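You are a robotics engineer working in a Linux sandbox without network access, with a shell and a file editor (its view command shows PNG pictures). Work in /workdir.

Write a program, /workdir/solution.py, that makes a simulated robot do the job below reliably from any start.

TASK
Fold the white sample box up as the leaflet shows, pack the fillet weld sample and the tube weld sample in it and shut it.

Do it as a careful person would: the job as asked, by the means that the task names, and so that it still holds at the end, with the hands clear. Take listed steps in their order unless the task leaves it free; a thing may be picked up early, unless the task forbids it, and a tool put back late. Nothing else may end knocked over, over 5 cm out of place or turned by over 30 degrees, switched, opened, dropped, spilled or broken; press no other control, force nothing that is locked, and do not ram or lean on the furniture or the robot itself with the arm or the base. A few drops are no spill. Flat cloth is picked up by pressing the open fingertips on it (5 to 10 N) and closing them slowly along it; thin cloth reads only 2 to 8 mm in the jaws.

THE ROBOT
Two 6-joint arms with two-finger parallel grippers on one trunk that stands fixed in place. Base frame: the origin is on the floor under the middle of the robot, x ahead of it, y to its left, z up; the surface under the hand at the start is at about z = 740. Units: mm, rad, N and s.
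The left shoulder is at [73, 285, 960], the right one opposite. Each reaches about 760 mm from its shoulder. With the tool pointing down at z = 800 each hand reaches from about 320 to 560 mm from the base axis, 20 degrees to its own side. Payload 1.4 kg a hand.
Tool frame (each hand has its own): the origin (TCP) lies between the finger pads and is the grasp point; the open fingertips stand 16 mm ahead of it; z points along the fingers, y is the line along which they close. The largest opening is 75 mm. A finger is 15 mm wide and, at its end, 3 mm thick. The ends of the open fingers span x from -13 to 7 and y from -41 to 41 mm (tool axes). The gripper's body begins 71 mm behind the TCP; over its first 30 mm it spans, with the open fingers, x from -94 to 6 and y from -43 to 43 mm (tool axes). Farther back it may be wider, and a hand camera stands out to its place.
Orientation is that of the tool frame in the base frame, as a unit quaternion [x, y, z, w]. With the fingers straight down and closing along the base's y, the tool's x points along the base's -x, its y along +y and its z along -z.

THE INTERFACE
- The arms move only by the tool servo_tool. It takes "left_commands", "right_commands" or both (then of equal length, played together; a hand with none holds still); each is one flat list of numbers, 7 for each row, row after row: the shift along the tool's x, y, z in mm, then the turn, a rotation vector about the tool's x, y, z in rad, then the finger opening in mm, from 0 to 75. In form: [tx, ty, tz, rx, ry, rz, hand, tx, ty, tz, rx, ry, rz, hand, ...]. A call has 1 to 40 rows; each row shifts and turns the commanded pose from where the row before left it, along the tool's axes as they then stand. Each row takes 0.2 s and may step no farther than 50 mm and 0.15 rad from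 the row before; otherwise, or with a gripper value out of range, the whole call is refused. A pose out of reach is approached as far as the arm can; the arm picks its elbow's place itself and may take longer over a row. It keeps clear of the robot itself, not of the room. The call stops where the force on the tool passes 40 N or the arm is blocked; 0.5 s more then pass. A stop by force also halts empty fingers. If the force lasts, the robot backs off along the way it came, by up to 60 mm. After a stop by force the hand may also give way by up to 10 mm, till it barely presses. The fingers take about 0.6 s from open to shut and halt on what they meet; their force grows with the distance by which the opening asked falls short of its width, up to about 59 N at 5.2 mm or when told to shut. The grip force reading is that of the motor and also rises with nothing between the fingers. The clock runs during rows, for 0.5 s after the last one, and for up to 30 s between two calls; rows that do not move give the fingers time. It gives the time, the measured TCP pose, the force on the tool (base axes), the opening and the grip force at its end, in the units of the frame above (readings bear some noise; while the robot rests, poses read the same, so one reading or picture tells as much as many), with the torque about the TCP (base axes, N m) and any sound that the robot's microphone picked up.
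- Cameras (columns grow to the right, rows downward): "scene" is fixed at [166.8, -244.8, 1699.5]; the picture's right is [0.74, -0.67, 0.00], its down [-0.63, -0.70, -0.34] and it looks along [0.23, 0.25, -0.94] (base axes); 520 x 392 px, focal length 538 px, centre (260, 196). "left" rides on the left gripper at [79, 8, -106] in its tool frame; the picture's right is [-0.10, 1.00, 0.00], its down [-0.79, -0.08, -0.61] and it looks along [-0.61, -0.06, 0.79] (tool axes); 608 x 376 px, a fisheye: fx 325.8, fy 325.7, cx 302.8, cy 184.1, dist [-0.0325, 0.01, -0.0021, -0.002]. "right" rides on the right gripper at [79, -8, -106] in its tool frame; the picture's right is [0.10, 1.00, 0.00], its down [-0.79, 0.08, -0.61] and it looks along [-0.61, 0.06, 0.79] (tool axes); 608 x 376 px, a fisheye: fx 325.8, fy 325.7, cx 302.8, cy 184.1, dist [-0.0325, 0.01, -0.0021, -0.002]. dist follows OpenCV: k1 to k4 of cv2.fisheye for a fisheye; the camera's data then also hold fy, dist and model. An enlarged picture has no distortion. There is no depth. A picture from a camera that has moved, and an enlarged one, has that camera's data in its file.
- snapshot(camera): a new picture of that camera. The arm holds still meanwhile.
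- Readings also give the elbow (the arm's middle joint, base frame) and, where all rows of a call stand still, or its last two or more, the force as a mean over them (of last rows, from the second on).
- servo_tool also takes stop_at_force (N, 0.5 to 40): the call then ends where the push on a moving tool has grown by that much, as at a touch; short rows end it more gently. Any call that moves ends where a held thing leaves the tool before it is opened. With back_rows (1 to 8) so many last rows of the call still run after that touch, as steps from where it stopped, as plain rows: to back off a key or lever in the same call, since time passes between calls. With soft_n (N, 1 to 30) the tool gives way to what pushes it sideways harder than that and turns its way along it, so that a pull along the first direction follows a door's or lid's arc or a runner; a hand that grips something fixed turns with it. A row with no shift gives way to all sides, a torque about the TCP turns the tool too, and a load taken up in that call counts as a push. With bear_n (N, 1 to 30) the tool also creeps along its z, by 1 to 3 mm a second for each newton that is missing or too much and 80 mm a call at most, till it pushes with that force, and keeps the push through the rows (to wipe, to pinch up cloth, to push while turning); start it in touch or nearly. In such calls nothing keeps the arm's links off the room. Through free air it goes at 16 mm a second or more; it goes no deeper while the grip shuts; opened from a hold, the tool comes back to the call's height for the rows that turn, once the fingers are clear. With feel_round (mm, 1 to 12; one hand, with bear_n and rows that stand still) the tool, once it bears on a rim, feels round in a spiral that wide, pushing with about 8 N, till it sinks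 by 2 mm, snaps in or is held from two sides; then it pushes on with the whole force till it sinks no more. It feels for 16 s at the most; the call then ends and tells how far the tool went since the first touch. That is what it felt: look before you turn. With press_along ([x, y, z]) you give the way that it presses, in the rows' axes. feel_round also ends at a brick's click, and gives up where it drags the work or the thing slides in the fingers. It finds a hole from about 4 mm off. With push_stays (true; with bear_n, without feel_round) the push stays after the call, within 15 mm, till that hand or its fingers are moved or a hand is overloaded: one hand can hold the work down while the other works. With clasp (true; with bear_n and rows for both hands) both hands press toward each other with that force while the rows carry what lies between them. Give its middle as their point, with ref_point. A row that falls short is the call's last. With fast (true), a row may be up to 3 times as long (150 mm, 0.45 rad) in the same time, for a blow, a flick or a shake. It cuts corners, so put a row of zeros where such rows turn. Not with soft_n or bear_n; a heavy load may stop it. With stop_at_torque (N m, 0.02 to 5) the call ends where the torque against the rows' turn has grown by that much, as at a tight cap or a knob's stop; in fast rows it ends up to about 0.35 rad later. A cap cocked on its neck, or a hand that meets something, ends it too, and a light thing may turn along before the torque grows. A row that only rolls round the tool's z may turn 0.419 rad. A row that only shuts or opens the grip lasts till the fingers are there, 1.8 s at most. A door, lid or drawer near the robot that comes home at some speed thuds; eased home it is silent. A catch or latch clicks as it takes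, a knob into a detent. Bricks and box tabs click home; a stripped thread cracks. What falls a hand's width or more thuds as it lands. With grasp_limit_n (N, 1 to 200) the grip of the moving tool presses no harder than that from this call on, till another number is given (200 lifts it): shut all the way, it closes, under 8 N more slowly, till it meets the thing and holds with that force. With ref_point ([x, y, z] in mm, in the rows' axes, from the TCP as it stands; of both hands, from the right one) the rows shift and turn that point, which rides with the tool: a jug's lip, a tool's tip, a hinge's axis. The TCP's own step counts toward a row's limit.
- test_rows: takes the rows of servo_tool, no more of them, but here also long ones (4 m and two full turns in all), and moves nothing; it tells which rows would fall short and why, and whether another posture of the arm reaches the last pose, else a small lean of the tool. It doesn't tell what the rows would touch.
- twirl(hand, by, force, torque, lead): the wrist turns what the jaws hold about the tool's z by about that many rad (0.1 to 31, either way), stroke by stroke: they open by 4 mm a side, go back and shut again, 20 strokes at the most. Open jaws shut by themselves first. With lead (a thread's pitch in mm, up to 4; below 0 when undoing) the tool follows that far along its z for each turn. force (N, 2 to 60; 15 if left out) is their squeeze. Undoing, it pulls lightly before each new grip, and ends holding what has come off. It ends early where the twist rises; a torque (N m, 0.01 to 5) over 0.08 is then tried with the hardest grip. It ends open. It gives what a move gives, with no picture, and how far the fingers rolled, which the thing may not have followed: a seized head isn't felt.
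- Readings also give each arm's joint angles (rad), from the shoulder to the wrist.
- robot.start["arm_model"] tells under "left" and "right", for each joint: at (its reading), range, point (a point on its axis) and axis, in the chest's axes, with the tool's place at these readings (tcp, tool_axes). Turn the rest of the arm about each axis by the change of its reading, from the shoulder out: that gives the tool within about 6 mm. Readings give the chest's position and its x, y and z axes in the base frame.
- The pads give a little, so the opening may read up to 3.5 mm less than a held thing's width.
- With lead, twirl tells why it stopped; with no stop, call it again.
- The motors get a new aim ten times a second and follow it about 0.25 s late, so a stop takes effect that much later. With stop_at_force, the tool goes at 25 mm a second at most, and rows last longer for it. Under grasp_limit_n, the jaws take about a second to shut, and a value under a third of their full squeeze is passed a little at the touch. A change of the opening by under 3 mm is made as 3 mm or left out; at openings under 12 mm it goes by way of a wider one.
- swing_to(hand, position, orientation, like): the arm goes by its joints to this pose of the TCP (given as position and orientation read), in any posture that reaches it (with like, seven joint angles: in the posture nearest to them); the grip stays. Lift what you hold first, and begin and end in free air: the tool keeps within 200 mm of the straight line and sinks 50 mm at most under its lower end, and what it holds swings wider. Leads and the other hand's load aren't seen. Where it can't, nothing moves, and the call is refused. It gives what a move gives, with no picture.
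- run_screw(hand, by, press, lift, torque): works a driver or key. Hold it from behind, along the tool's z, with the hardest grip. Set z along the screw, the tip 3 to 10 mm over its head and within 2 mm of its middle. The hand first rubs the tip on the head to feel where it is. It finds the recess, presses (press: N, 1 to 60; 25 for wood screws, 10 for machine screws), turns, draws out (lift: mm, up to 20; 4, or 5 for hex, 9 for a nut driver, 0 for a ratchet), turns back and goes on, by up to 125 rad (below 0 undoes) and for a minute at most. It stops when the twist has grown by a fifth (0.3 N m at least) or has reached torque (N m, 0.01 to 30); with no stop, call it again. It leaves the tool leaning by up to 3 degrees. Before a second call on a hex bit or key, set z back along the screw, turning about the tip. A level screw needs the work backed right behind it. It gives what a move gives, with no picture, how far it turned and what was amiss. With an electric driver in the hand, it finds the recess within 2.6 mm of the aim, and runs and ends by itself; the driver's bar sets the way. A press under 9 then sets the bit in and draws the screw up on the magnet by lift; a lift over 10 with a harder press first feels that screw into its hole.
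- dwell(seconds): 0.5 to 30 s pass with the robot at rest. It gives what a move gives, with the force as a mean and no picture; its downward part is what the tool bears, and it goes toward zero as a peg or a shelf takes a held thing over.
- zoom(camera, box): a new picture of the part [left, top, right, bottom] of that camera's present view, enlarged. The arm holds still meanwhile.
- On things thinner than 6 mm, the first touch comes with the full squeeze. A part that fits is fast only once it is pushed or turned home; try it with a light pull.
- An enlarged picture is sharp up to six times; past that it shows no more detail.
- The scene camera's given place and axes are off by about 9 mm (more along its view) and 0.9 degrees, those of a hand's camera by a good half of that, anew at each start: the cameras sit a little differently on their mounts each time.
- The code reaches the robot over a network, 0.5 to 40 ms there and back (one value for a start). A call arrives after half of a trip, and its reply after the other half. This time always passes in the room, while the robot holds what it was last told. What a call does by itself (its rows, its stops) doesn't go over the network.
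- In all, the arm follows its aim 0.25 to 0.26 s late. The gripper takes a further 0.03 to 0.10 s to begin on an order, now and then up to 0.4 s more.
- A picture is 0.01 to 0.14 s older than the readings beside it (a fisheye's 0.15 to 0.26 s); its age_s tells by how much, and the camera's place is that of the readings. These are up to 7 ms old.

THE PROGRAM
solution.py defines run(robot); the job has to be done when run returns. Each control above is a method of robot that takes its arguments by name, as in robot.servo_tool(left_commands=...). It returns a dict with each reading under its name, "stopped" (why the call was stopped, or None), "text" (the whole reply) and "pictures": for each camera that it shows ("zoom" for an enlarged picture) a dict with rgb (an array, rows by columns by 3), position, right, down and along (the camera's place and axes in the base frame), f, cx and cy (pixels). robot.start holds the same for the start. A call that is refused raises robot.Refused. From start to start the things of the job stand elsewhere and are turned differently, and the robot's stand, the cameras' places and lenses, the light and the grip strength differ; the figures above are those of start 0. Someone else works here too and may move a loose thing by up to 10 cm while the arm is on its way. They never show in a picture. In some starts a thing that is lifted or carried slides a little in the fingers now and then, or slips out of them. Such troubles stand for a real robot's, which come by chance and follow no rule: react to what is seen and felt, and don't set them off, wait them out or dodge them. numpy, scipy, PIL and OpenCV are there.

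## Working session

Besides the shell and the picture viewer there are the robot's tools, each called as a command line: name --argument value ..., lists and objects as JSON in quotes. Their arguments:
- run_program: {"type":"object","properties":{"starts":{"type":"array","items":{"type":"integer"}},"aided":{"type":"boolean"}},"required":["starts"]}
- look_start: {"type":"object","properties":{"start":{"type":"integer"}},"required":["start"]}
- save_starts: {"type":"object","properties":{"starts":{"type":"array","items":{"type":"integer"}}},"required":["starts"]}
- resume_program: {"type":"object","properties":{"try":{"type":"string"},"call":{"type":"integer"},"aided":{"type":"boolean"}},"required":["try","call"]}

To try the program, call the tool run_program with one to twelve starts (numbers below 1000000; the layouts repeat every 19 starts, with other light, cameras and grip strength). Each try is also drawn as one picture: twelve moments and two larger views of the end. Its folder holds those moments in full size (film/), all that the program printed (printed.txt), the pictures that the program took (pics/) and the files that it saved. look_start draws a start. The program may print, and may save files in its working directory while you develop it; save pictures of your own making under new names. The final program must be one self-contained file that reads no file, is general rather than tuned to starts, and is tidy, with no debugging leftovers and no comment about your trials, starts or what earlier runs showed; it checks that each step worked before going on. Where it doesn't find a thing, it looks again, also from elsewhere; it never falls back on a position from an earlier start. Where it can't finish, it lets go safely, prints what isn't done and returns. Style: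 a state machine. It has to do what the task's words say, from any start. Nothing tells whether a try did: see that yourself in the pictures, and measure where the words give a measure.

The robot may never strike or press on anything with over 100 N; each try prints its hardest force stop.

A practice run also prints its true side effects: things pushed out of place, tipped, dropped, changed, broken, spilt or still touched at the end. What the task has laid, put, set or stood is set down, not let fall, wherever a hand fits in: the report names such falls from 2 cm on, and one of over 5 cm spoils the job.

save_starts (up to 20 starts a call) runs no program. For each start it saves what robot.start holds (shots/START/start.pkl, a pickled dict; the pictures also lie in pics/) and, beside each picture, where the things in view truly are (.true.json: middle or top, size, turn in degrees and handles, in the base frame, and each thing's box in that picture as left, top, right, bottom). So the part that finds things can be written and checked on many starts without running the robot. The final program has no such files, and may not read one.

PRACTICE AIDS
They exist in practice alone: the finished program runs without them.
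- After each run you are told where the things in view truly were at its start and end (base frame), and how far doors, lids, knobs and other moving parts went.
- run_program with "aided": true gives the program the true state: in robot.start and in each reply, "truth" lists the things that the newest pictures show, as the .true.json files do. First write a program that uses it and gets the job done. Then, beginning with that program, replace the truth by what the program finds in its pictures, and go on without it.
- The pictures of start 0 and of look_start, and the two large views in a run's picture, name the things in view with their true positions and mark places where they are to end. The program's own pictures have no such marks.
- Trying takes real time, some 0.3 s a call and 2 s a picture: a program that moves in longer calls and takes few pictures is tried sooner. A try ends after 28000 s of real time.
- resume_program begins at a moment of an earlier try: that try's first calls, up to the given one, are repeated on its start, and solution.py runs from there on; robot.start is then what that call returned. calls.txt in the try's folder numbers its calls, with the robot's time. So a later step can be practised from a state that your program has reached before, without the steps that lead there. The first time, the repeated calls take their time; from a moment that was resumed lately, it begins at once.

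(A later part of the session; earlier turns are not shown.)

```bash
cd /workdir; cat src/a_base.py src/b_rig.py src/c_model.py
```

```text
import copy
import itertools
import math
import numpy as np
import cv2
from scipy.spatial.transform import Rotation

UP = np.array([0.0, 0.0, 1.0])


def unit(v):
    v = np.asarray(v, float)
    return v / np.linalg.norm(v)


def dot(a, b):
    return np.sum(a * b, -1)


def cross(a, b):
    a, b = np.asarray(a, float), np.asarray(b, float)
    return a[..., [1, 2, 0]] * b[..., [2, 0, 1]] - a[..., [2, 0, 1]] * b[..., [1, 2, 0]]


def level(azimuth):
    return np.stack([np.cos(azimuth), np.sin(azimuth), 0.0 * azimuth], -1)


def tipped(out, angle):
    """Straight up, tipped toward out by an angle."""
    angle = np.asarray(angle)[..., None]
    return out * np.sin(angle) + UP * np.cos(angle)


def rot(vec):
    return cv2.Rodrigues(np.asarray(vec, float))[0]


def about(axis, degrees):
    return rot(np.asarray(axis, float) * math.radians(degrees))


def rotvec(R):
    return Rotation.from_matrix(R).as_rotvec()


def pose(R=None, p=(0, 0, 0)):
    T = np.eye(4)
    if R is not None:
        T[:3, :3] = R
    T[:3, 3] = p
    return T


def inv(T):
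    return pose(T[:3, :3].T, -T[:3, :3].T @ T[:3, 3])


def apply(T, P):
    return np.asarray(P, float) @ T[:3, :3].T + T[:3, 3]


def aim(along, closing):
    """Tool orientation with the fingers along one direction, closing along the other."""
    z = unit(along)
    y = unit(np.asarray(closing, float) - z * np.dot(closing, z))
    return np.column_stack([cross(y, z), y, z])


def blend(A, B, s):
    turn = rotvec(A[:3, :3].T @ B[:3, :3])
    return pose(A[:3, :3] @ rot(s * turn), A[:3, 3] + s * (B[:3, 3] - A[:3, 3]))


def wrap(a):
    return (a + math.pi) % (2 * math.pi) - math.pi


SIDE = {'left': 1.0, 'right': -1.0}
JOINT_LOW = np.array([-2.583, -1.536, 0.035, -1.536, 0.035, -2.059])
JOINT_HIGH = np.array([3.019, 2.059, 3.054, 1.536, 3.107, 2.059])
ROOT = np.array([60.0, 300.0, 960.0])
SHOULDER, UPPER_ARM, FOREARM, FOREARM_BEND, WRIST, HAND, CRANK = 20.0, 264.0, 252.25, 0.2402, 74.0, 166.35, 44.1


def joints_for(hand, T):
    """The six joint angles for tool poses, and how many mm of stretch the arm has left."""
    s, x, z = SIDE[hand], T[..., :3, 0], T[..., :3, 2]
    knuckle = T[..., :3, 3] - HAND * z - CRANK * x - ROOT * [1, s, 1]
    azimuth = np.arctan2(knuckle[..., 1], knuckle[..., 0])
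    out, across = level(azimuth), level(azimuth + math.pi / 2)
    pitch = np.arctan2(dot(z, out), z[..., 2]) % (2 * math.pi)
    r = dot(knuckle, out) - SHOULDER - WRIST * np.sin(pitch)
    h = knuckle[..., 2] - WRIST * np.cos(pitch)
    d = np.hypot(r, h)
    bend = np.arccos(np.clip((d * d - UPPER_ARM ** 2 - FOREARM ** 2) / (2 * UPPER_ARM * FOREARM), -1, 1))
    shoulder = np.arctan2(r, h) - np.arctan2(FOREARM * np.sin(bend), UPPER_ARM + FOREARM * np.cos(bend))
    elbow = bend + FOREARM_BEND
    ahead = tipped(out, pitch + math.pi / 2)
    roll = np.arctan2(dot(x, cross(z, ahead)), dot(x, ahead))
    yaw = math.pi / 2 + s * np.arcsin(np.clip(dot(z, across), -1, 1))
    return np.stack([-s * azimuth, shoulder, elbow, pitch - shoulder - elbow, yaw, -s * roll], -1), UPPER_ARM + FOREARM - d


def arm_at(hand, q):
    """For joint angles: the tool's pose, points on the six joint axes, and their directions."""
    s = SIDE[hand]
    out, across = level(-s * q[..., 0]), level(math.pi / 2 - s * q[..., 0])
    root = ROOT * [1, s, 1] + 0 * out
    shoulder = root + SHOULDER * out
    elbow = shoulder + UPPER_ARM * tipped(out, q[..., 1])
    wrist = elbow + FOREARM * tipped(out, q[..., 1] + q[..., 2] - FOREARM_BEND)
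    pitch = q[..., 1:4].sum(-1)
    link, ahead = tipped(out, pitch), tipped(out, pitch + math.pi / 2)
    knuckle = wrist + WRIST * link
    z = link * np.sin(q[..., 4:5]) - s * across * np.cos(q[..., 4:5])
    x = ahead * np.cos(q[..., 5:]) - s * cross(z, ahead) * np.sin(q[..., 5:])
    T = np.zeros(q.shape[:-1] + (4, 4))
    T[..., :3, :] = np.stack([x, cross(z, x), z, knuckle + HAND * z + CRANK * x], -1)
    T[..., 3, 3] = 1
    return (T, np.stack([root, shoulder, elbow, wrist, knuckle, knuckle], -2),
            np.stack([-s * UP + 0 * out, across, across, across, -s * ahead, -s * z], -2))


def joint_axes(hand, T):
    return arm_at(hand, joints_for(hand, T)[0])[1:]


HANDS = ('left', 'right')
# How far each joint comes to rest behind its command, going down and going up.
LAG_LOW = np.radians([-0.22, -0.75, -0.75, -0.15, -0.25, -0.45])
LAG_HIGH = np.radians([0.22, 0.75, 0.30, 0.45, 0.25, 0.45])
LAG_GAIN = 4.0
STIFFNESS = np.array([80.0, 80.0, 80.0, 10.0, 10.0, 10.0]) * 1000  # N mm / rad
TIP = np.array([-1.5, 0.0, 16.5])
NO_PUSH = np.zeros(3)


class Trouble(Exception):
    """A step cannot be done as planned."""


class Way:
    """A stop on a hand's way: tool pose, finger opening, the force to put on the world, mm a row to get there,
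    and the point of the tool that pushes."""

    def __init__(self, T, opening=None, push=NO_PUSH, pace=30.0, point=TIP):
        self.T, self.opening, self.push, self.pace, self.point = T, opening, np.asarray(push, float), pace, point


def turned_about(point, vec):
    R = rot(vec)
    return pose(R, point - R @ point)


def tip_jacobian(hand, q, point=TIP):
    T, points, axes = arm_at(hand, q)
    tip = dot(T[..., :3, :3], point[..., None, :]) + T[..., :3, 3]
    return cross(axes, tip[..., None, :] - points)


def loaded(hand, q, push, point=TIP):
    """The joint command that makes a point of the tool push with a force while the joints stand at q."""
    return q + dot(tip_jacobian(hand, q, point), push[..., None, :]) / STIFFNESS


def spare_turn(q):
    """How far the joints are from their ends, in half degrees, which weigh like mm of clearance."""
    return 2 * np.degrees(np.minimum(q - JOINT_LOW, JOINT_HIGH - q)).min(-1)


def spare_reach(hand, T):
    q, stretch = joints_for(hand, T)
    return np.minimum(2 * stretch, spare_turn(q))


class Rig:
    """The two arms, driven by absolute poses in terms of their readings, with the joints' friction led."""

    def __init__(self, robot):
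        self.robot = robot
        self.at, self.force, self.torque, self.width, self.squeeze, self.joints = {}, {}, {}, {}, {}, {}
        self.read(robot.start)
        self.goal = {h: self.at[h].copy() for h in HANDS}
        self.cmd = {h: self.at[h].copy() for h in HANDS}
        self.lead = {h: np.zeros(6) for h in HANDS}
        self.trim = {h: np.zeros(6) for h in HANDS}
        self.push = {h: NO_PUSH for h in HANDS}
        self.opening = {h: float(self.width[h]) for h in HANDS}

    def read(self, reply):
        self.reply = reply
        for h in HANDS:
            if h + '_position' in reply:
                self.at[h] = pose(Rotation.from_quat(reply[h + '_orientation']).as_matrix(), reply[h + '_position'])
                self.force[h] = np.array(reply[h + '_force'], float)
                self.torque[h] = np.array(reply[h + '_torque'], float)
                self.width[h] = reply[h + '_width']
                self.squeeze[h] = reply[h + '_gripper_force']
                self.joints[h] = np.delete(reply[h + '_joint angles'], 2)

    def row(self, hand, way):
        q = joints_for(hand, way.T)[0]
        change = wrap(q - joints_for(hand, self.goal[hand])[0])
        self.lead[hand] = np.clip(self.lead[hand] + LAG_GAIN * change, LAG_LOW, LAG_HIGH)
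        self.trim[hand] = self.trim[hand] * math.exp(-np.abs(change).max() / 0.5)
        step = inv(self.cmd[hand]) @ arm_at(hand, loaded(hand, q, way.push, way.point) + self.lead[hand] + self.trim[hand])[0]
        shift, turn = step[:3, 3], rotvec(step[:3, :3])
        shift = shift * min(1.0, 49.5 / max(np.linalg.norm(shift), 1e-9))
        turn = turn * min(1.0, 0.149 / max(np.linalg.norm(turn), 1e-9))
        self.cmd[hand] = self.cmd[hand] @ pose(rot(turn), shift)
        self.goal[hand], self.opening[hand], self.push[hand] = way.T.copy(), way.opening, way.push
        return [float(v) for v in (*shift, *turn, min(75.0, max(0.0, way.opening)))]

    def play(self, tracks, rest=1, **options):
        """Plays rows given as {hand: [Way, ...]}; returns why it stopped, or None."""
        for h, track in tracks.items():
            if min(spare_reach(h, way.T) for way in track) < 2:
                raise Trouble(f'the {h} hand cannot reach')
        count = max(len(t) for t in tracks.values()) + rest
        for first in range(0, count, 40):
            span = range(first, min(first + 40, count))
            commands = {h + '_commands': [v for i in span for v in self.row(h, track[min(i, len(track) - 1)])]
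                        for h, track in tracks.items()}
            self.read(self.robot.servo_tool(**commands, **options))
            short = [h for h in tracks if f'{h} hand out of reach' in self.reply['text']]
            for h in HANDS if self.reply['stopped'] else short:
                self.lose_track(h)
            if self.reply['stopped'] or short:
                return self.reply['stopped'] or 'out of reach'
        return None

    def lose_track(self, hand):
        """The robot has put its own command in place of ours: start again from the readings."""
        self.goal[hand], self.push[hand], self.trim[hand] = self.at[hand].copy(), NO_PUSH, np.zeros(6)
        self.cmd[hand] = arm_at(hand, joints_for(hand, self.at[hand])[0] + self.lead[hand])[0]

    def track(self, hand, ways):
        """Rows from the last goal through these stops."""
        rows = []
        last = Way(self.goal[hand], self.opening[hand], self.push[hand])
        for way in ways:
            opening = last.opening if way.opening is None else way.opening
            shift = np.linalg.norm(way.T[:3, 3] - last.T[:3, 3]) + abs(opening - last.opening) / 2
            angle = np.linalg.norm(rotvec(last.T[:3, :3].T @ way.T[:3, :3]))
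            n = math.ceil(max(1, shift / way.pace, angle / 0.12, np.linalg.norm(way.push - last.push) / 2.5))
            rows += [Way(blend(last.T, way.T, s), last.opening + s * (opening - last.opening), last.push + s * (way.push - last.push),
                         point=way.point) for s in np.arange(1, n + 1) / n]
            last = rows[-1]
        return rows

    def move(self, hand, *ways, rest=1, **options):
        return self.play({hand: self.track(hand, ways)}, rest, **options)

    def felt(self, hand):
        """The force that the fingertips put on the world, from how far the joints are held off their command."""
        q = joints_for(hand, self.at[hand])[0]
        off = wrap(joints_for(hand, self.cmd[hand])[0] - q) - self.lead[hand]
        doubt = (LAG_HIGH - LAG_LOW) / 2
        return np.linalg.lstsq(tip_jacobian(hand, q) / (STIFFNESS * doubt)[:, None], off / doubt, rcond=None)[0]

    def miss(self, hand):
        return self.goal[hand][:3, 3] - self.at[hand][:3, 3]

    def settle(self, hand, within=1.0, tries=3):
        """In free air, takes out what friction has left between the goal and the readings."""
        for _ in range(tries):
            goal, miss = self.goal[hand], np.linalg.norm(self.miss(hand))
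            if miss > 6 or np.linalg.norm(rotvec(goal[:3, :3].T @ self.at[hand][:3, :3])) > 0.03:
                self.lose_track(hand)
                self.move(hand, Way(goal))
                continue
            if miss < within:
                break
            error = wrap(joints_for(hand, self.goal[hand])[0] - joints_for(hand, self.at[hand])[0])
            lead = np.clip(self.lead[hand] + LAG_GAIN * error, LAG_LOW, LAG_HIGH)
            self.trim[hand] = self.trim[hand] + 0.8 * error * (np.abs(lead - self.lead[hand]) < np.abs(error))
            self.lead[hand] = lead
            self.move(hand, Way(self.goal[hand]))

    def snap(self, camera):
        self.reply = self.robot.snapshot(camera=camera)
        return self.reply['pictures'][camera]

    def zoom(self, camera, box):
        self.reply = self.robot.zoom(camera=camera, box=[int(v) for v in box])
        return self.reply['pictures']['zoom']


TABLE = 740.0
CARD = 3.0


def mirrored(points):
    return [(-x, y) for x, y in points]


def flipped(points):
    return [(x, -y) for x, y in points]


def whole(half):
    return half + mirrored(half)[::-1]


SIDE_SHAPE = [(76.5, -78.2), (135.0, -78.2), (135.0, 78.2), (76.5, 78.2)]
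EAR_SHAPE = [(79.7, 78.2), (132.7, 78.2), (132.7, 118.0), (122.5, 137.4), (79.7, 137.4)]
WING_SHAPE = [(72.0, 145.2), (82.0, 147.2), (92.0, 153.7), (102.0, 165.0), (112.0, 180.0), (122.3, 200.0), (122.3, 266.0), (72.0, 285.5)]
# name: (parent, a point of the crease, its axis, the outline on the flat blank)
PANELS = {
    'base': (None, None, None, whole([(76.5, -81.5), (76.5, 81.5)])),
    'side+': ('base', (76.5, 0), (0, -1), SIDE_SHAPE),
    'side-': ('base', (-76.5, 0), (0, 1), mirrored(SIDE_SHAPE)),
    'back ear+': ('side+', (0, 78.2), (1, 0), EAR_SHAPE),
    'back ear-': ('side-', (0, 78.2), (1, 0), mirrored(EAR_SHAPE)),
    'front ear+': ('side+', (0, -78.2), (-1, 0), flipped(EAR_SHAPE)),
    'front ear-': ('side-', (0, -78.2), (-1, 0), flipped(mirrored(EAR_SHAPE))),
    'front': ('base', (0, -81.5), (-1, 0), whole([(78.0, -139.8), (78.0, -81.5)])),
    'top': ('front', (0, -139.8), (-1, 0), whole([(74.0, -146.5), (74.0, -139.8)])),
    'inner': ('top', (0, -146.5), (-1, 0), whole([(71.0, -202.0), (74.0, -146.5)])),
    'back': ('base', (0, 81.5), (1, 0), whole([(76.5, 81.5), (76.5, 139.8)])),
    'lid': ('back', (0, 139.8), (1, 0), whole([(72.0, 139.8), (72.0, 293.0)])),
    'wing+': ('lid', (72.0, 0), (0, -1), WING_SHAPE),
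    'wing-': ('lid', (-72.0, 0), (0, 1), mirrored(WING_SHAPE)),
    'flap': ('lid', (0, 293.0), (1, 0), whole([(67.0, 293.0), (55.5, 341.5)])),
}


def panel_poses(angles):
    """Where each panel of the flat blank (mid-plane at z = 0) lies in the box frame, for crease angles in degrees."""
    poses = {}
    for name, (parent, point, axis, _) in PANELS.items():
        if parent is None:
            poses[name] = pose(p=(0, 0, CARD / 2))
        else:
            R = rot(np.array([*axis, 0.0]) * math.radians(angles.get(name, 0.0)))
            p = np.array([*point, 0.0])
            poses[name] = poses[parent] @ pose(R, p - R @ p)
    return poses


class Camera:
    """A picture with its lens."""

    def __init__(self, picture):
        self.rgb = np.asarray(picture['rgb'])
        axes = np.column_stack([picture['right'], picture['down'], picture['along']])
        u, _, vt = np.linalg.svd(axes)
        self.T = pose(u @ vt, picture['position'])
        self.f = np.array([picture['f'], picture.get('fy', picture['f'])], float)
        self.centre = np.array([picture['cx'], picture['cy']], float) - 0.5
        self.dist = np.asarray(picture['dist'], float) if picture.get('model') == 'fisheye' else None
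        self.size = np.array(self.rgb.shape[1::-1])

    def pixels(self, P):
        """Pixels of points given in the camera's frame."""
        if self.dist is None:
            return self.centre + self.f * P[..., :2] / np.maximum(P[..., 2:], 1e-3)
        r = np.maximum(np.hypot(P[..., 0], P[..., 1]), 1e-9)
        t = np.minimum(np.arctan2(r, P[..., 2]), 1.4)
        k, s = self.dist, t * t
        return self.centre + self.f * P[..., :2] * (t * (1 + s * (k[0] + s * (k[1] + s * (k[2] + s * k[3])))) / r)[..., None]

    def rays(self, uv):
        """Unit rays, in the camera's frame, through pixels."""
        m = (np.asarray(uv, float) - self.centre) / self.f
        if self.dist is None:
            d = np.concatenate([m, np.ones_like(m[..., :1])], -1)
            return d / np.linalg.norm(d, axis=-1, keepdims=True)
        r = np.maximum(np.linalg.norm(m, axis=-1), 1e-9)
        t, k = r.copy(), self.dist
        for _ in range(8):
            s = t * t
            t = r / (1 + s * (k[0] + s * (k[1] + s * (k[2] + s * k[3]))))
        return np.concatenate([m * (np.sin(t) / r)[..., None], np.cos(t)[..., None]], -1)
```

```bash
cd /workdir; cat src/d_fit.py src/e_world.py
```

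```text
NAMES = list(PANELS)
CREASES = NAMES[1:]
SLOTS = [[(s * 24.0, -77.0), (s * 24.0, -72.4), (s * 60.8, -72.4), (s * 60.8, -77.0)][::s] for s in (1, -1)]
TABS = [(-59.0, -26.0), (26.0, 59.0)]


def anticlockwise(points):
    p = np.array(points, float)
    area = np.sum(p[:, 0] * np.roll(p[:, 1], -1) - p[:, 1] * np.roll(p[:, 0], -1))
    return p if area > 0 else p[::-1]


OUTLINES = [anticlockwise(PANELS[n][3]) for n in NAMES]


def depth_inside(outline, xy):
    """How far points lie inside a convex outline (below zero: outside)."""
    side = np.roll(outline, -1, 0) - outline
    normal = np.column_stack([-side[:, 1], side[:, 0]]) / np.linalg.norm(side, axis=1)[:, None]
    return (xy @ normal.T - np.sum(outline * normal, 1)).min(-1)


def edge_samples(spacing=3.0):
    """Points along the cut edges of the blank: panel, place and outward normal."""
    loops = list(enumerate(OUTLINES)) + [(0, anticlockwise(s)[::-1]) for s in SLOTS]
    panel, place, normal = [], [], []
    for k, loop in loops:
        for a, b in zip(loop, np.roll(loop, -1, 0)):
            length = np.linalg.norm(b - a)
            count = max(1, int(length / spacing))
            out = np.array([b[1] - a[1], a[0] - b[0]]) / length
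            for p in a + np.outer((np.arange(count) + 0.5) / count, b - a):
                if any(depth_inside(o, p + 0.6 * out) > 0 for j, o in enumerate(OUTLINES) if j != k):
                    continue
                if NAMES[k] == 'inner' and out[1] < -0.9 and any(lo < p[0] < hi for lo, hi in TABS):
                    p = p + 2.5 * out
                panel.append(k), place.append(p), normal.append(out)
    return np.array(panel), np.array(place), np.array(normal)


EDGE_PANEL, EDGE_PLACE, EDGE_NORMAL = edge_samples()


def moved_by(crease, name):
    while name is not None and name != crease:
        name = PANELS[name][0]
    return name == crease


MOVED = np.array([[moved_by(c, n) for n in NAMES] for c in CREASES])


def hidden_by_panels(eye, points, own, poses):
    hidden = np.zeros(len(points), bool)
    for k, T in enumerate(poses):
        back = inv(T)
        e, p = apply(back, eye), apply(back, points)
        crossing = (e[2] * p[:, 2] < 0) & (np.abs(p[:, 2]) > 0.3) & (own != k)
        if crossing.any():
            s = e[2] / (e[2] - p[crossing, 2])
            hit = e[:2] + s[:, None] * (p[crossing, :2] - e[:2])
            hidden[crossing] |= depth_inside(OUTLINES[k], hit) > -1.5
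    return hidden


def gripper_hulls(opening):
    """Convex pieces that cover the fingers and the body, in the tool frame."""
    pieces = []
    for s in (1, -1):
        rings = [(16, -13, 7, 3.5), (-8, -24, 7, 9), (-62, -75, 7, 33)]
        corners = [[(x, s * (opening / 2 + y), z) for x in (lo, hi) for y in (0, thick)] for z, lo, hi, thick in rings]
        pieces += [corners[0] + corners[1], corners[1] + corners[2]]
    reach = max(45, opening / 2 + 36)
    pieces.append([(x, y, z) for x in (-94, 7) for y in (-reach, reach) for z in (-64, -100)])
    return [np.array(p, float) for p in pieces]


def arm_hulls(hand, tool, opening):
    """Convex pieces that cover a whole arm, in the base frame."""
    cube = np.array([(x, y, z) for x in (-1, 1) for y in (-1, 1) for z in (-1, 1)], float)
    lens = np.array([85.0, 8.0 * SIDE[hand], -112.0])
    pieces = gripper_hulls(opening) + [cube * (40, 40, 50) + (-CRANK, 0, -140), cube * 18 + lens,
                                       np.vstack([cube * 7 + lens, cube * 7 + (-10, 0, -125)])]
    points = joint_axes(hand, tool)[0]
    links = [np.vstack([points[i] + cube * r, points[i + 1] + cube * r]) for i, r in ((0, 50), (1, 42), (2, 38), (3, 45))]
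    return [apply(tool, p) for p in pieces] + links


def hull_mask(cam, hulls, margin):
    """Pixels covered by convex pieces given in the camera's frame."""
    mask = np.zeros(cam.size[::-1], np.uint8)
    for P in hulls:
        i, j = np.triu_indices(len(P), 1)
        dense = np.concatenate([P[i] + s * (P[j] - P[i]) for s in (0, 0.25, 0.5, 0.75, 1)])
        dense = dense[dense[:, 2] > 5]
        if len(dense) > 2:
            uv = np.clip(cam.pixels(dense), -4000, 4000)
            cv2.fillConvexPoly(mask, cv2.convexHull(np.round(uv).astype(np.int32)), 1)
    return cv2.dilate(mask, np.ones((2 * margin + 1,) * 2, np.uint8)) > 0


def sample(image, uv):
    uv = np.asarray(uv, np.float32)
    flat = uv.reshape(-1, 2)
    pad = -len(flat) % 256
    grid = np.concatenate([flat, np.zeros((pad, 2), np.float32)]).reshape(-1, 256, 2)
    out = cv2.remap(image, grid[..., 0], grid[..., 1], cv2.INTER_LINEAR, borderMode=cv2.BORDER_REPLICATE)
    return out.reshape(-1, *image.shape[2:])[:len(flat)].reshape(uv.shape[:-1] + image.shape[2:])


class View:
    """A picture made ready for fitting; read is the tool's pose by the readings, for a hand's camera."""

    def __init__(self, name, cam, read=None):
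        self.name, self.cam, self.read = name, cam, read
        smooth = cv2.GaussianBlur(cam.rgb.astype(np.float32), (0, 0), 0.8)
        self.white = np.log(smooth[..., 2] + 25.0)
        self.usable = np.zeros(cam.size[::-1], np.float32)
        self.usable[3:-3, 3:-3] = 1


def box_pose(x):
    return pose(rot([0, 0, x[2]]), [x[0], x[1], TABLE])


def project_edges(view, C, state):
    """The visible edge samples in a view: index, pixel, normal in the picture, and Jacobians along that normal."""
    B = box_pose(state)
    frames = panel_poses(dict(zip(CREASES, state[3:])))
    poses = np.array([B @ frames[n] for n in NAMES])
    eye = C[:3, 3]
    height = np.einsum('ki,ki->k', eye - poses[:, :3, 3], poses[:, :3, 2])
    M = poses[EDGE_PANEL]
    local = np.column_stack([EDGE_PLACE, CARD / 2 * np.sign(height)[EDGE_PANEL]])
    P = np.einsum('nij,nj->ni', M[:, :3, :3], local) + M[:, :3, 3]
    Q = (P - eye) @ C[:3, :3]
    uv = view.cam.pixels(Q)
    index = np.flatnonzero((Q[:, 2] > 10) & (sample(view.usable, uv) > 0.99))
    index = index[~hidden_by_panels(eye, P[index], EDGE_PANEL[index], poses)]
    P, Q, uv, M = P[index], Q[index], uv[index], M[index]
    D = np.stack([view.cam.pixels(Q + 0.1 * C[k, :3]) - uv for k in range(3)], -1) / 0.1
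    out = np.einsum('nij,nj->ni', M[:, :3, :2], EDGE_NORMAL[index])
    along = np.einsum('nij,nj->ni', D, cross(M[:, :3, 2], out))
    length = np.linalg.norm(along, axis=1)
    normal = np.column_stack([along[:, 1], -along[:, 0]]) / np.maximum(length, 1e-9)[:, None]
    normal *= np.sign(np.einsum('ni,nij,nj->n', normal, D, out))[:, None]
    g = np.einsum('ni,nij->nj', normal, D)
    J_view = -np.column_stack([g, cross(P - eye, g)])
    J_state = np.zeros((len(P), 3 + len(CREASES)))
    J_state[:, :2] = g[:, :2]
    J_state[:, 2] = cross(P - B[:3, 3], g)[:, 2]
    for c, name in enumerate(CREASES):
        _, point, axis, _ = PANELS[name]
        T = poses[c + 1]
        lever = cross(T[:3, :2] @ axis, P - apply(T, [*point, 0.0]))
        J_state[:, 3 + c] = np.sum(lever * g, 1) * MOVED[c, EDGE_PANEL[index]] * math.pi / 180
    return index, uv, normal, J_view, J_state, np.minimum(1.0, length)


def edge_profiles(view, uv, normal, reach):
    """The drop in whiteness across each edge sample, for every whole-pixel offset up to reach."""
    offsets = np.arange(-reach - 2, reach + 3)
    line = uv[:, None] + offsets[None, :, None] * normal[:, None]
    white, usable = sample(view.white, line), sample(view.usable, line) > 0.99
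    return (white[:, :-2] - white[:, 2:]) * usable[:, :-2] * usable[:, 2:]


def nearest_edges(view, uv, normal, reach):
    drop = edge_profiles(view, uv, normal, reach)
    offsets = np.arange(-reach, reach + 1)
    mid = drop[:, 1:-1]
    peak = (mid >= drop[:, :-2]) & (mid > drop[:, 2:]) & (mid > 0.06)
    merit = peak * np.minimum(mid, 0.2) * np.exp(-0.5 * (offsets / (0.7 * reach)) ** 2)
    best, n = merit.argmax(1), np.arange(len(uv))
    a, b, c = drop[n, best], drop[n, best + 1], drop[n, best + 2]
    shift = offsets[best] + 0.5 * (a - c) / np.minimum(a - 2 * b + c, -1e-6) * (merit[n, best] > 0)
    return shift, np.minimum(1.0, b / 0.15) * (merit[n, best] > 0)


# The filter's state: the box, its creases, the scene camera's error and, for each arm, its errors.
BOX, ANGLES, SCENE = slice(0, 3), slice(3, 17), slice(17, 23)
ARM = {'left': 23, 'right': 51}
OFFSET, SAG, FOOT, MOUNT, PLAY = 0, 6, 10, 16, 22
ARM_SIGMA = np.array([0.02, 0.02, 0.02, 0.04, 0.03, 0.03] + [0.002, 0.002, 0.015, 0.01] + [4.0] * 3 + [0.012] * 3
                     + [3.5] * 3 + [0.006] * 3 + [0.0035, 0.003, 0.003, 0.009, 0.006, 0.006])
SCENE_SIGMA = np.array([8.0, 8.0, 12.0, 0.012, 0.012, 0.012])
TIP_CORNER = np.array([6.0, 38.8, 16.0])
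SETTLE = (14, 10, 7, 5, 4, 3, 3)


def skew(v):
    return np.array([[0, -v[2], v[1]], [v[2], 0, -v[0]], [-v[1], v[0], 0]])


def joint_slip(hand, q, x, play):
    """How far the joints truly stand from their readings, and the weight's torque on the four that it bends."""
    e = x[ARM[hand]:ARM[hand] + len(ARM_SIGMA)]
    T, points, axes = arm_at(hand, q)
    p = np.moveaxis(points, -2, 0)
    masses = (((p[1] + p[2]) / 2, 1.4, 1), ((p[2] + p[3]) / 2, 1.0, 2), (p[4], 0.6, 3), (p[4] + 66 * T[..., :3, 2], 0.8, 5))
    load = np.stack([sum(-9.81e-3 * m * dot(cross(c - p[j], UP), axes[..., j, :]) for c, m, last in masses if last >= j)
                     for j in range(1, 5)], -1)
    slip = e[OFFSET:SAG] + play * e[PLAY:] + 0 * q
    slip[..., 1:5] += e[SAG:FOOT] * load
    return slip, load


def foot_error(hand, x):
    e = x[ARM[hand] + FOOT:ARM[hand] + MOUNT]
    return pose(p=e[:3]) @ turned_about(ROOT * [1, SIDE[hand], 1], e[3:])


def arm_truth(hand, read, x, play=1.0):
    """The true tool pose for a read one, and how a point riding on the tool moves with the arm's errors."""
    q = joints_for(hand, read)[0]
    slip, load = joint_slip(hand, q, x, play)
    points, axes = arm_at(hand, q)[1:]

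    def jacobian(at):
        J = np.zeros((6, len(ARM_SIGMA)))
        J[:, OFFSET:SAG] = np.vstack([cross(axes, at - points).T, axes.T])
        J[:, SAG:FOOT] = J[:, 1:5] * load
        J[:, FOOT:MOUNT] = np.eye(6)
        J[:3, FOOT + 3:MOUNT] = -skew(at - points[0])
        J[:, PLAY:] = J[:, OFFSET:SAG] * play
        return J

    return foot_error(hand, x) @ arm_at(hand, q + slip)[0], jacobian


class Belief:
    """A mean and a covariance, with how well they explained the last pictures."""

    def __init__(self, x, P):
        self.x, self.P = x.copy(), P.copy()
        self.seen, self.matched = np.zeros(len(NAMES)), np.zeros(len(NAMES))
        self.share = self.score = 0.0

    def loosen(self, index, sigma, value=None):
        """Adds doubt to one entry; with a value, starts it afresh."""
        if value is not None:
            self.x[index] = value
            self.P[index, :] = self.P[:, index] = 0
        self.P[index, index] += sigma ** 2

    def panel_share(self, name):
        k = NAMES.index(name)
        return self.matched[k] / max(self.seen[k], 1.0)


class World:
    """What is known of the box and of the robot's own errors, kept up from pictures."""

    def __init__(self, rig):
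        self.rig = rig
        sigma = np.concatenate([[200.0, 200.0, 1.0], np.full(14, 0.3), SCENE_SIGMA, ARM_SIGMA, ARM_SIGMA])
        self.belief = Belief(np.zeros(len(sigma)), np.diag(sigma ** 2))
        self.mount = {h: pose(aim([-0.6095, -0.0598 * SIDE[h], 0.7906], [-0.787, -0.0767 * SIDE[h], -0.6124]),
                              [79.4, 7.8 * SIDE[h], -106.3]) for h in HANDS}
        self.last_look = {h: rig.at[h].copy() for h in HANDS}
        self.clutter = np.zeros((0, 3))

    @property
    def box(self):
        return box_pose(self.belief.x)

    @property
    def angles(self):
        return dict(zip(CREASES, self.belief.x[ANGLES]))

    def expect(self, crease, value, sigma):
        self.belief.loosen(3 + CREASES.index(crease), sigma, value)

    def nudged(self, mm, degrees):
        """The box may have moved by about this much."""
        for index, sigma in enumerate((mm, mm, math.radians(degrees))):
            self.belief.loosen(index, sigma)

    def free_for(self, places):
        return (places[:, 0] > 280) & (places[:, 0] < 540) & (places[:, 1] > -200) & (places[:, 1] < 200)

    def kept_play(self, hand, read):
        step = inv(self.last_look[hand]) @ read
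        return 0.8 * math.exp(-np.linalg.norm(step[:3, 3]) / 150 - np.linalg.norm(rotvec(step[:3, :3])) / 0.6)

    def tool(self, hand, read=None):
        read = self.rig.at[hand] if read is None else read
        return arm_truth(hand, read, self.belief.x, self.kept_play(hand, read))[0]

    def joints(self, hand, T, play=0.0):
        """The joint readings at which the tool truly stands at T, and the arm's stretch left."""
        true, stretch = joints_for(hand, inv(foot_error(hand, self.belief.x)) @ T)
        q = true - joint_slip(hand, true, self.belief.x, play)[0]
        return true - joint_slip(hand, q, self.belief.x, play)[0], stretch

    def reading_for(self, hand, T):
        """The pose that the readings show when the tool truly stands at T."""
        rough = arm_at(hand, self.joints(hand, T)[0])[0]
        return arm_at(hand, self.joints(hand, T, self.kept_play(hand, rough))[0])[0]

    def camera(self, view, x):
        """The true place of a view's camera, and its twist by the state."""
        J = np.zeros((6, len(x)))
        if view.read is None:
            J[:, SCENE] = np.eye(6)
            e, T = x[SCENE], view.cam.T
            return pose(rot(e[3:]) @ T[:3, :3], T[:3, 3] + e[:3]), J
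        first = ARM[view.name]
        tool, jacobian = arm_truth(view.name, view.read, x)
        C = tool @ self.true_mount(view.name, x)
        J[:, first:first + len(ARM_SIGMA)] = jacobian(C[:3, 3])
        J[:3, first + MOUNT:first + MOUNT + 3] = J[3:, first + MOUNT + 3:first + PLAY] = tool[:3, :3]
        return C, J

    def true_mount(self, hand, x):
        e, M = x[ARM[hand] + MOUNT:ARM[hand] + PLAY], self.mount[hand]
        return pose(rot(e[3:]) @ M[:3, :3], M[:3, 3] + e[:3])

    def view(self, name, picture):
        """Prepares a picture: notes the hand's pose and blanks out what the robot hides."""
        cam, b = Camera(picture), self.belief
        view = View(name, cam, None if name == 'scene' else cam.T @ inv(self.mount[name]))
        if view.read is not None:
            kept = self.kept_play(name, view.read)
            part = slice(ARM[name] + PLAY, ARM[name] + len(ARM_SIGMA))
            b.x[part] *= kept
            b.P[part, :] *= kept
            b.P[:, part] *= kept
            b.P[part, part] += (1 - kept ** 2) * np.diag(ARM_SIGMA[PLAY:] ** 2)
            self.last_look[name] = view.read
        back = inv(self.camera(view, b.x)[0])
        for h in HANDS:
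            if h == name:
                hulls = [apply(inv(self.true_mount(h, b.x)), p) for p in gripper_hulls(self.rig.width[h])]
            else:
                hulls = [apply(back, p) for p in arm_hulls(h, self.tool(h), self.rig.width[h])]
            view.usable[hull_mask(cam, hulls, 4)] = 0
        return view

    def fit(self, views, prior, start=None, reaches=SETTLE):
        """The belief after laying the model's edges on those in the views."""
        x = (prior.x if start is None else start).copy()
        root = np.linalg.cholesky(prior.P + 1e-12 * np.eye(len(x)))
        information = np.eye(len(x))
        for reach in reaches:
            rows = []
            for view in views:
                C, twist = self.camera(view, x)
                index, uv, normal, J_view, J_state, density = project_edges(view, C, x[:17])
                if len(index):
                    shift, strength = nearest_edges(view, uv, normal, reach)
                    J = J_view @ twist
                    J[:, :17] += J_state
                    rows.append((J @ root, shift, strength * density))
            if not rows:
                break
            J, shift, weight = (np.concatenate(part) for part in zip(*rows))
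            pull = np.linalg.solve(root, prior.x - x)
            step = np.zeros(len(x))
            for width in (0.6 * reach, 0.4 * reach, 0.25 * reach):
                w = weight / (1 + ((shift - J @ step) / width) ** 2) ** 2 / (2.0 + 0.3 * reach * reach)
                information = np.eye(len(x)) + (J.T * w) @ J
                step = np.linalg.solve(information, pull + J.T @ (w * shift))
            x += root @ step
        result = Belief(x, root @ np.linalg.solve(information, root.T))
        result.P = (result.P + result.P.T) / 2
        for view in views:
            index, uv, normal, _, _, density = project_edges(view, self.camera(view, x)[0], x[:17])
            if len(index):
                shift, strength = nearest_edges(view, uv, normal, 3)
                hit = density * strength * np.exp(-0.5 * (shift / 1.2) ** 2)
                result.seen += np.bincount(EDGE_PANEL[index], density, len(NAMES))
                result.matched += np.bincount(EDGE_PANEL[index], hit, len(NAMES))
        result.share = result.matched.sum() / max(result.seen.sum(), 1.0)
        surprise = np.sum(np.linalg.solve(root, x - prior.x) ** 2)
        result.score = result.matched.sum() - 0.3 * result.seen.sum() - 0.5 * surprise
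        return result

    def see_fingertips(self, hand, picture):
        """Finds how the hand's camera sits from where the open fingertips show; True if both did."""
        cam, b = Camera(picture), self.belief
        corners = np.array([TIP_CORNER * [1, s, 1] + [0, s * (self.rig.width[hand] - 75) / 2, 0] for s in (1, -1)])

        def shown(x):
            return cam.pixels(apply(inv(self.true_mount(hand, x)), corners))

        found = [fingertip(cam.rgb, uv) for uv in shown(b.x)]
        if any(tip is None for tip in found):
            return False
        J = np.zeros((4, len(b.x)))
        for k in range(ARM[hand] + MOUNT, ARM[hand] + PLAY):
            step = 1e-3 * np.eye(len(b.x))[k]
            J[:, k] = (shown(b.x + step) - shown(b.x)).ravel() / 1e-3
        miss = (np.array(found) - shown(b.x)).ravel()
        S = J @ b.P @ J.T + 0.6 ** 2 * np.eye(4)
        if miss @ np.linalg.solve(S, miss) > 25:
            return False
        gain = b.P @ J.T @ np.linalg.inv(S)
        b.x += gain @ miss
        b.P -= gain @ S @ gain.T
        return True


def fingertip(rgb, near, reach=30):
    """The point of the dark finger that rises into the window round near, or None."""
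    left, top = int(near[0]) - reach, int(near[1]) - reach
    zoom = 4
    grey = cv2.resize(rgb[top:top + 2 * reach + 20, left:left + 2 * reach, 0].astype(np.float32), None,
                      fx=zoom, fy=zoom, interpolation=cv2.INTER_CUBIC)
    dark, light = np.percentile(grey[-20 * zoom:], 15), np.median(grey[:reach * zoom])
    if light < 1.6 * dark + 15:
        return None
    count, labels, stats, _ = cv2.connectedComponentsWithStats((grey < (dark + light) / 2).astype(np.uint8))
    rising = [k for k in range(1, count) if stats[k, 1] + stats[k, 3] == len(grey) and stats[k, 1] > 2 * zoom]
    if not rising:
        return None
    k = max(rising, key=lambda k: stats[k, 4])
    row = stats[k, 1]
    widths = [np.sum(labels[min(row + d * zoom, len(grey) - 1)] == k) / zoom for d in (2, 12)]
    if not (3 < widths[0] < 12 and 9 < widths[1] < 24):
        return None
    column = np.flatnonzero(labels[row + zoom] == k).mean()
    return np.array([left + (column + 0.5) / zoom - 0.5, top + row / zoom - 0.5])
```

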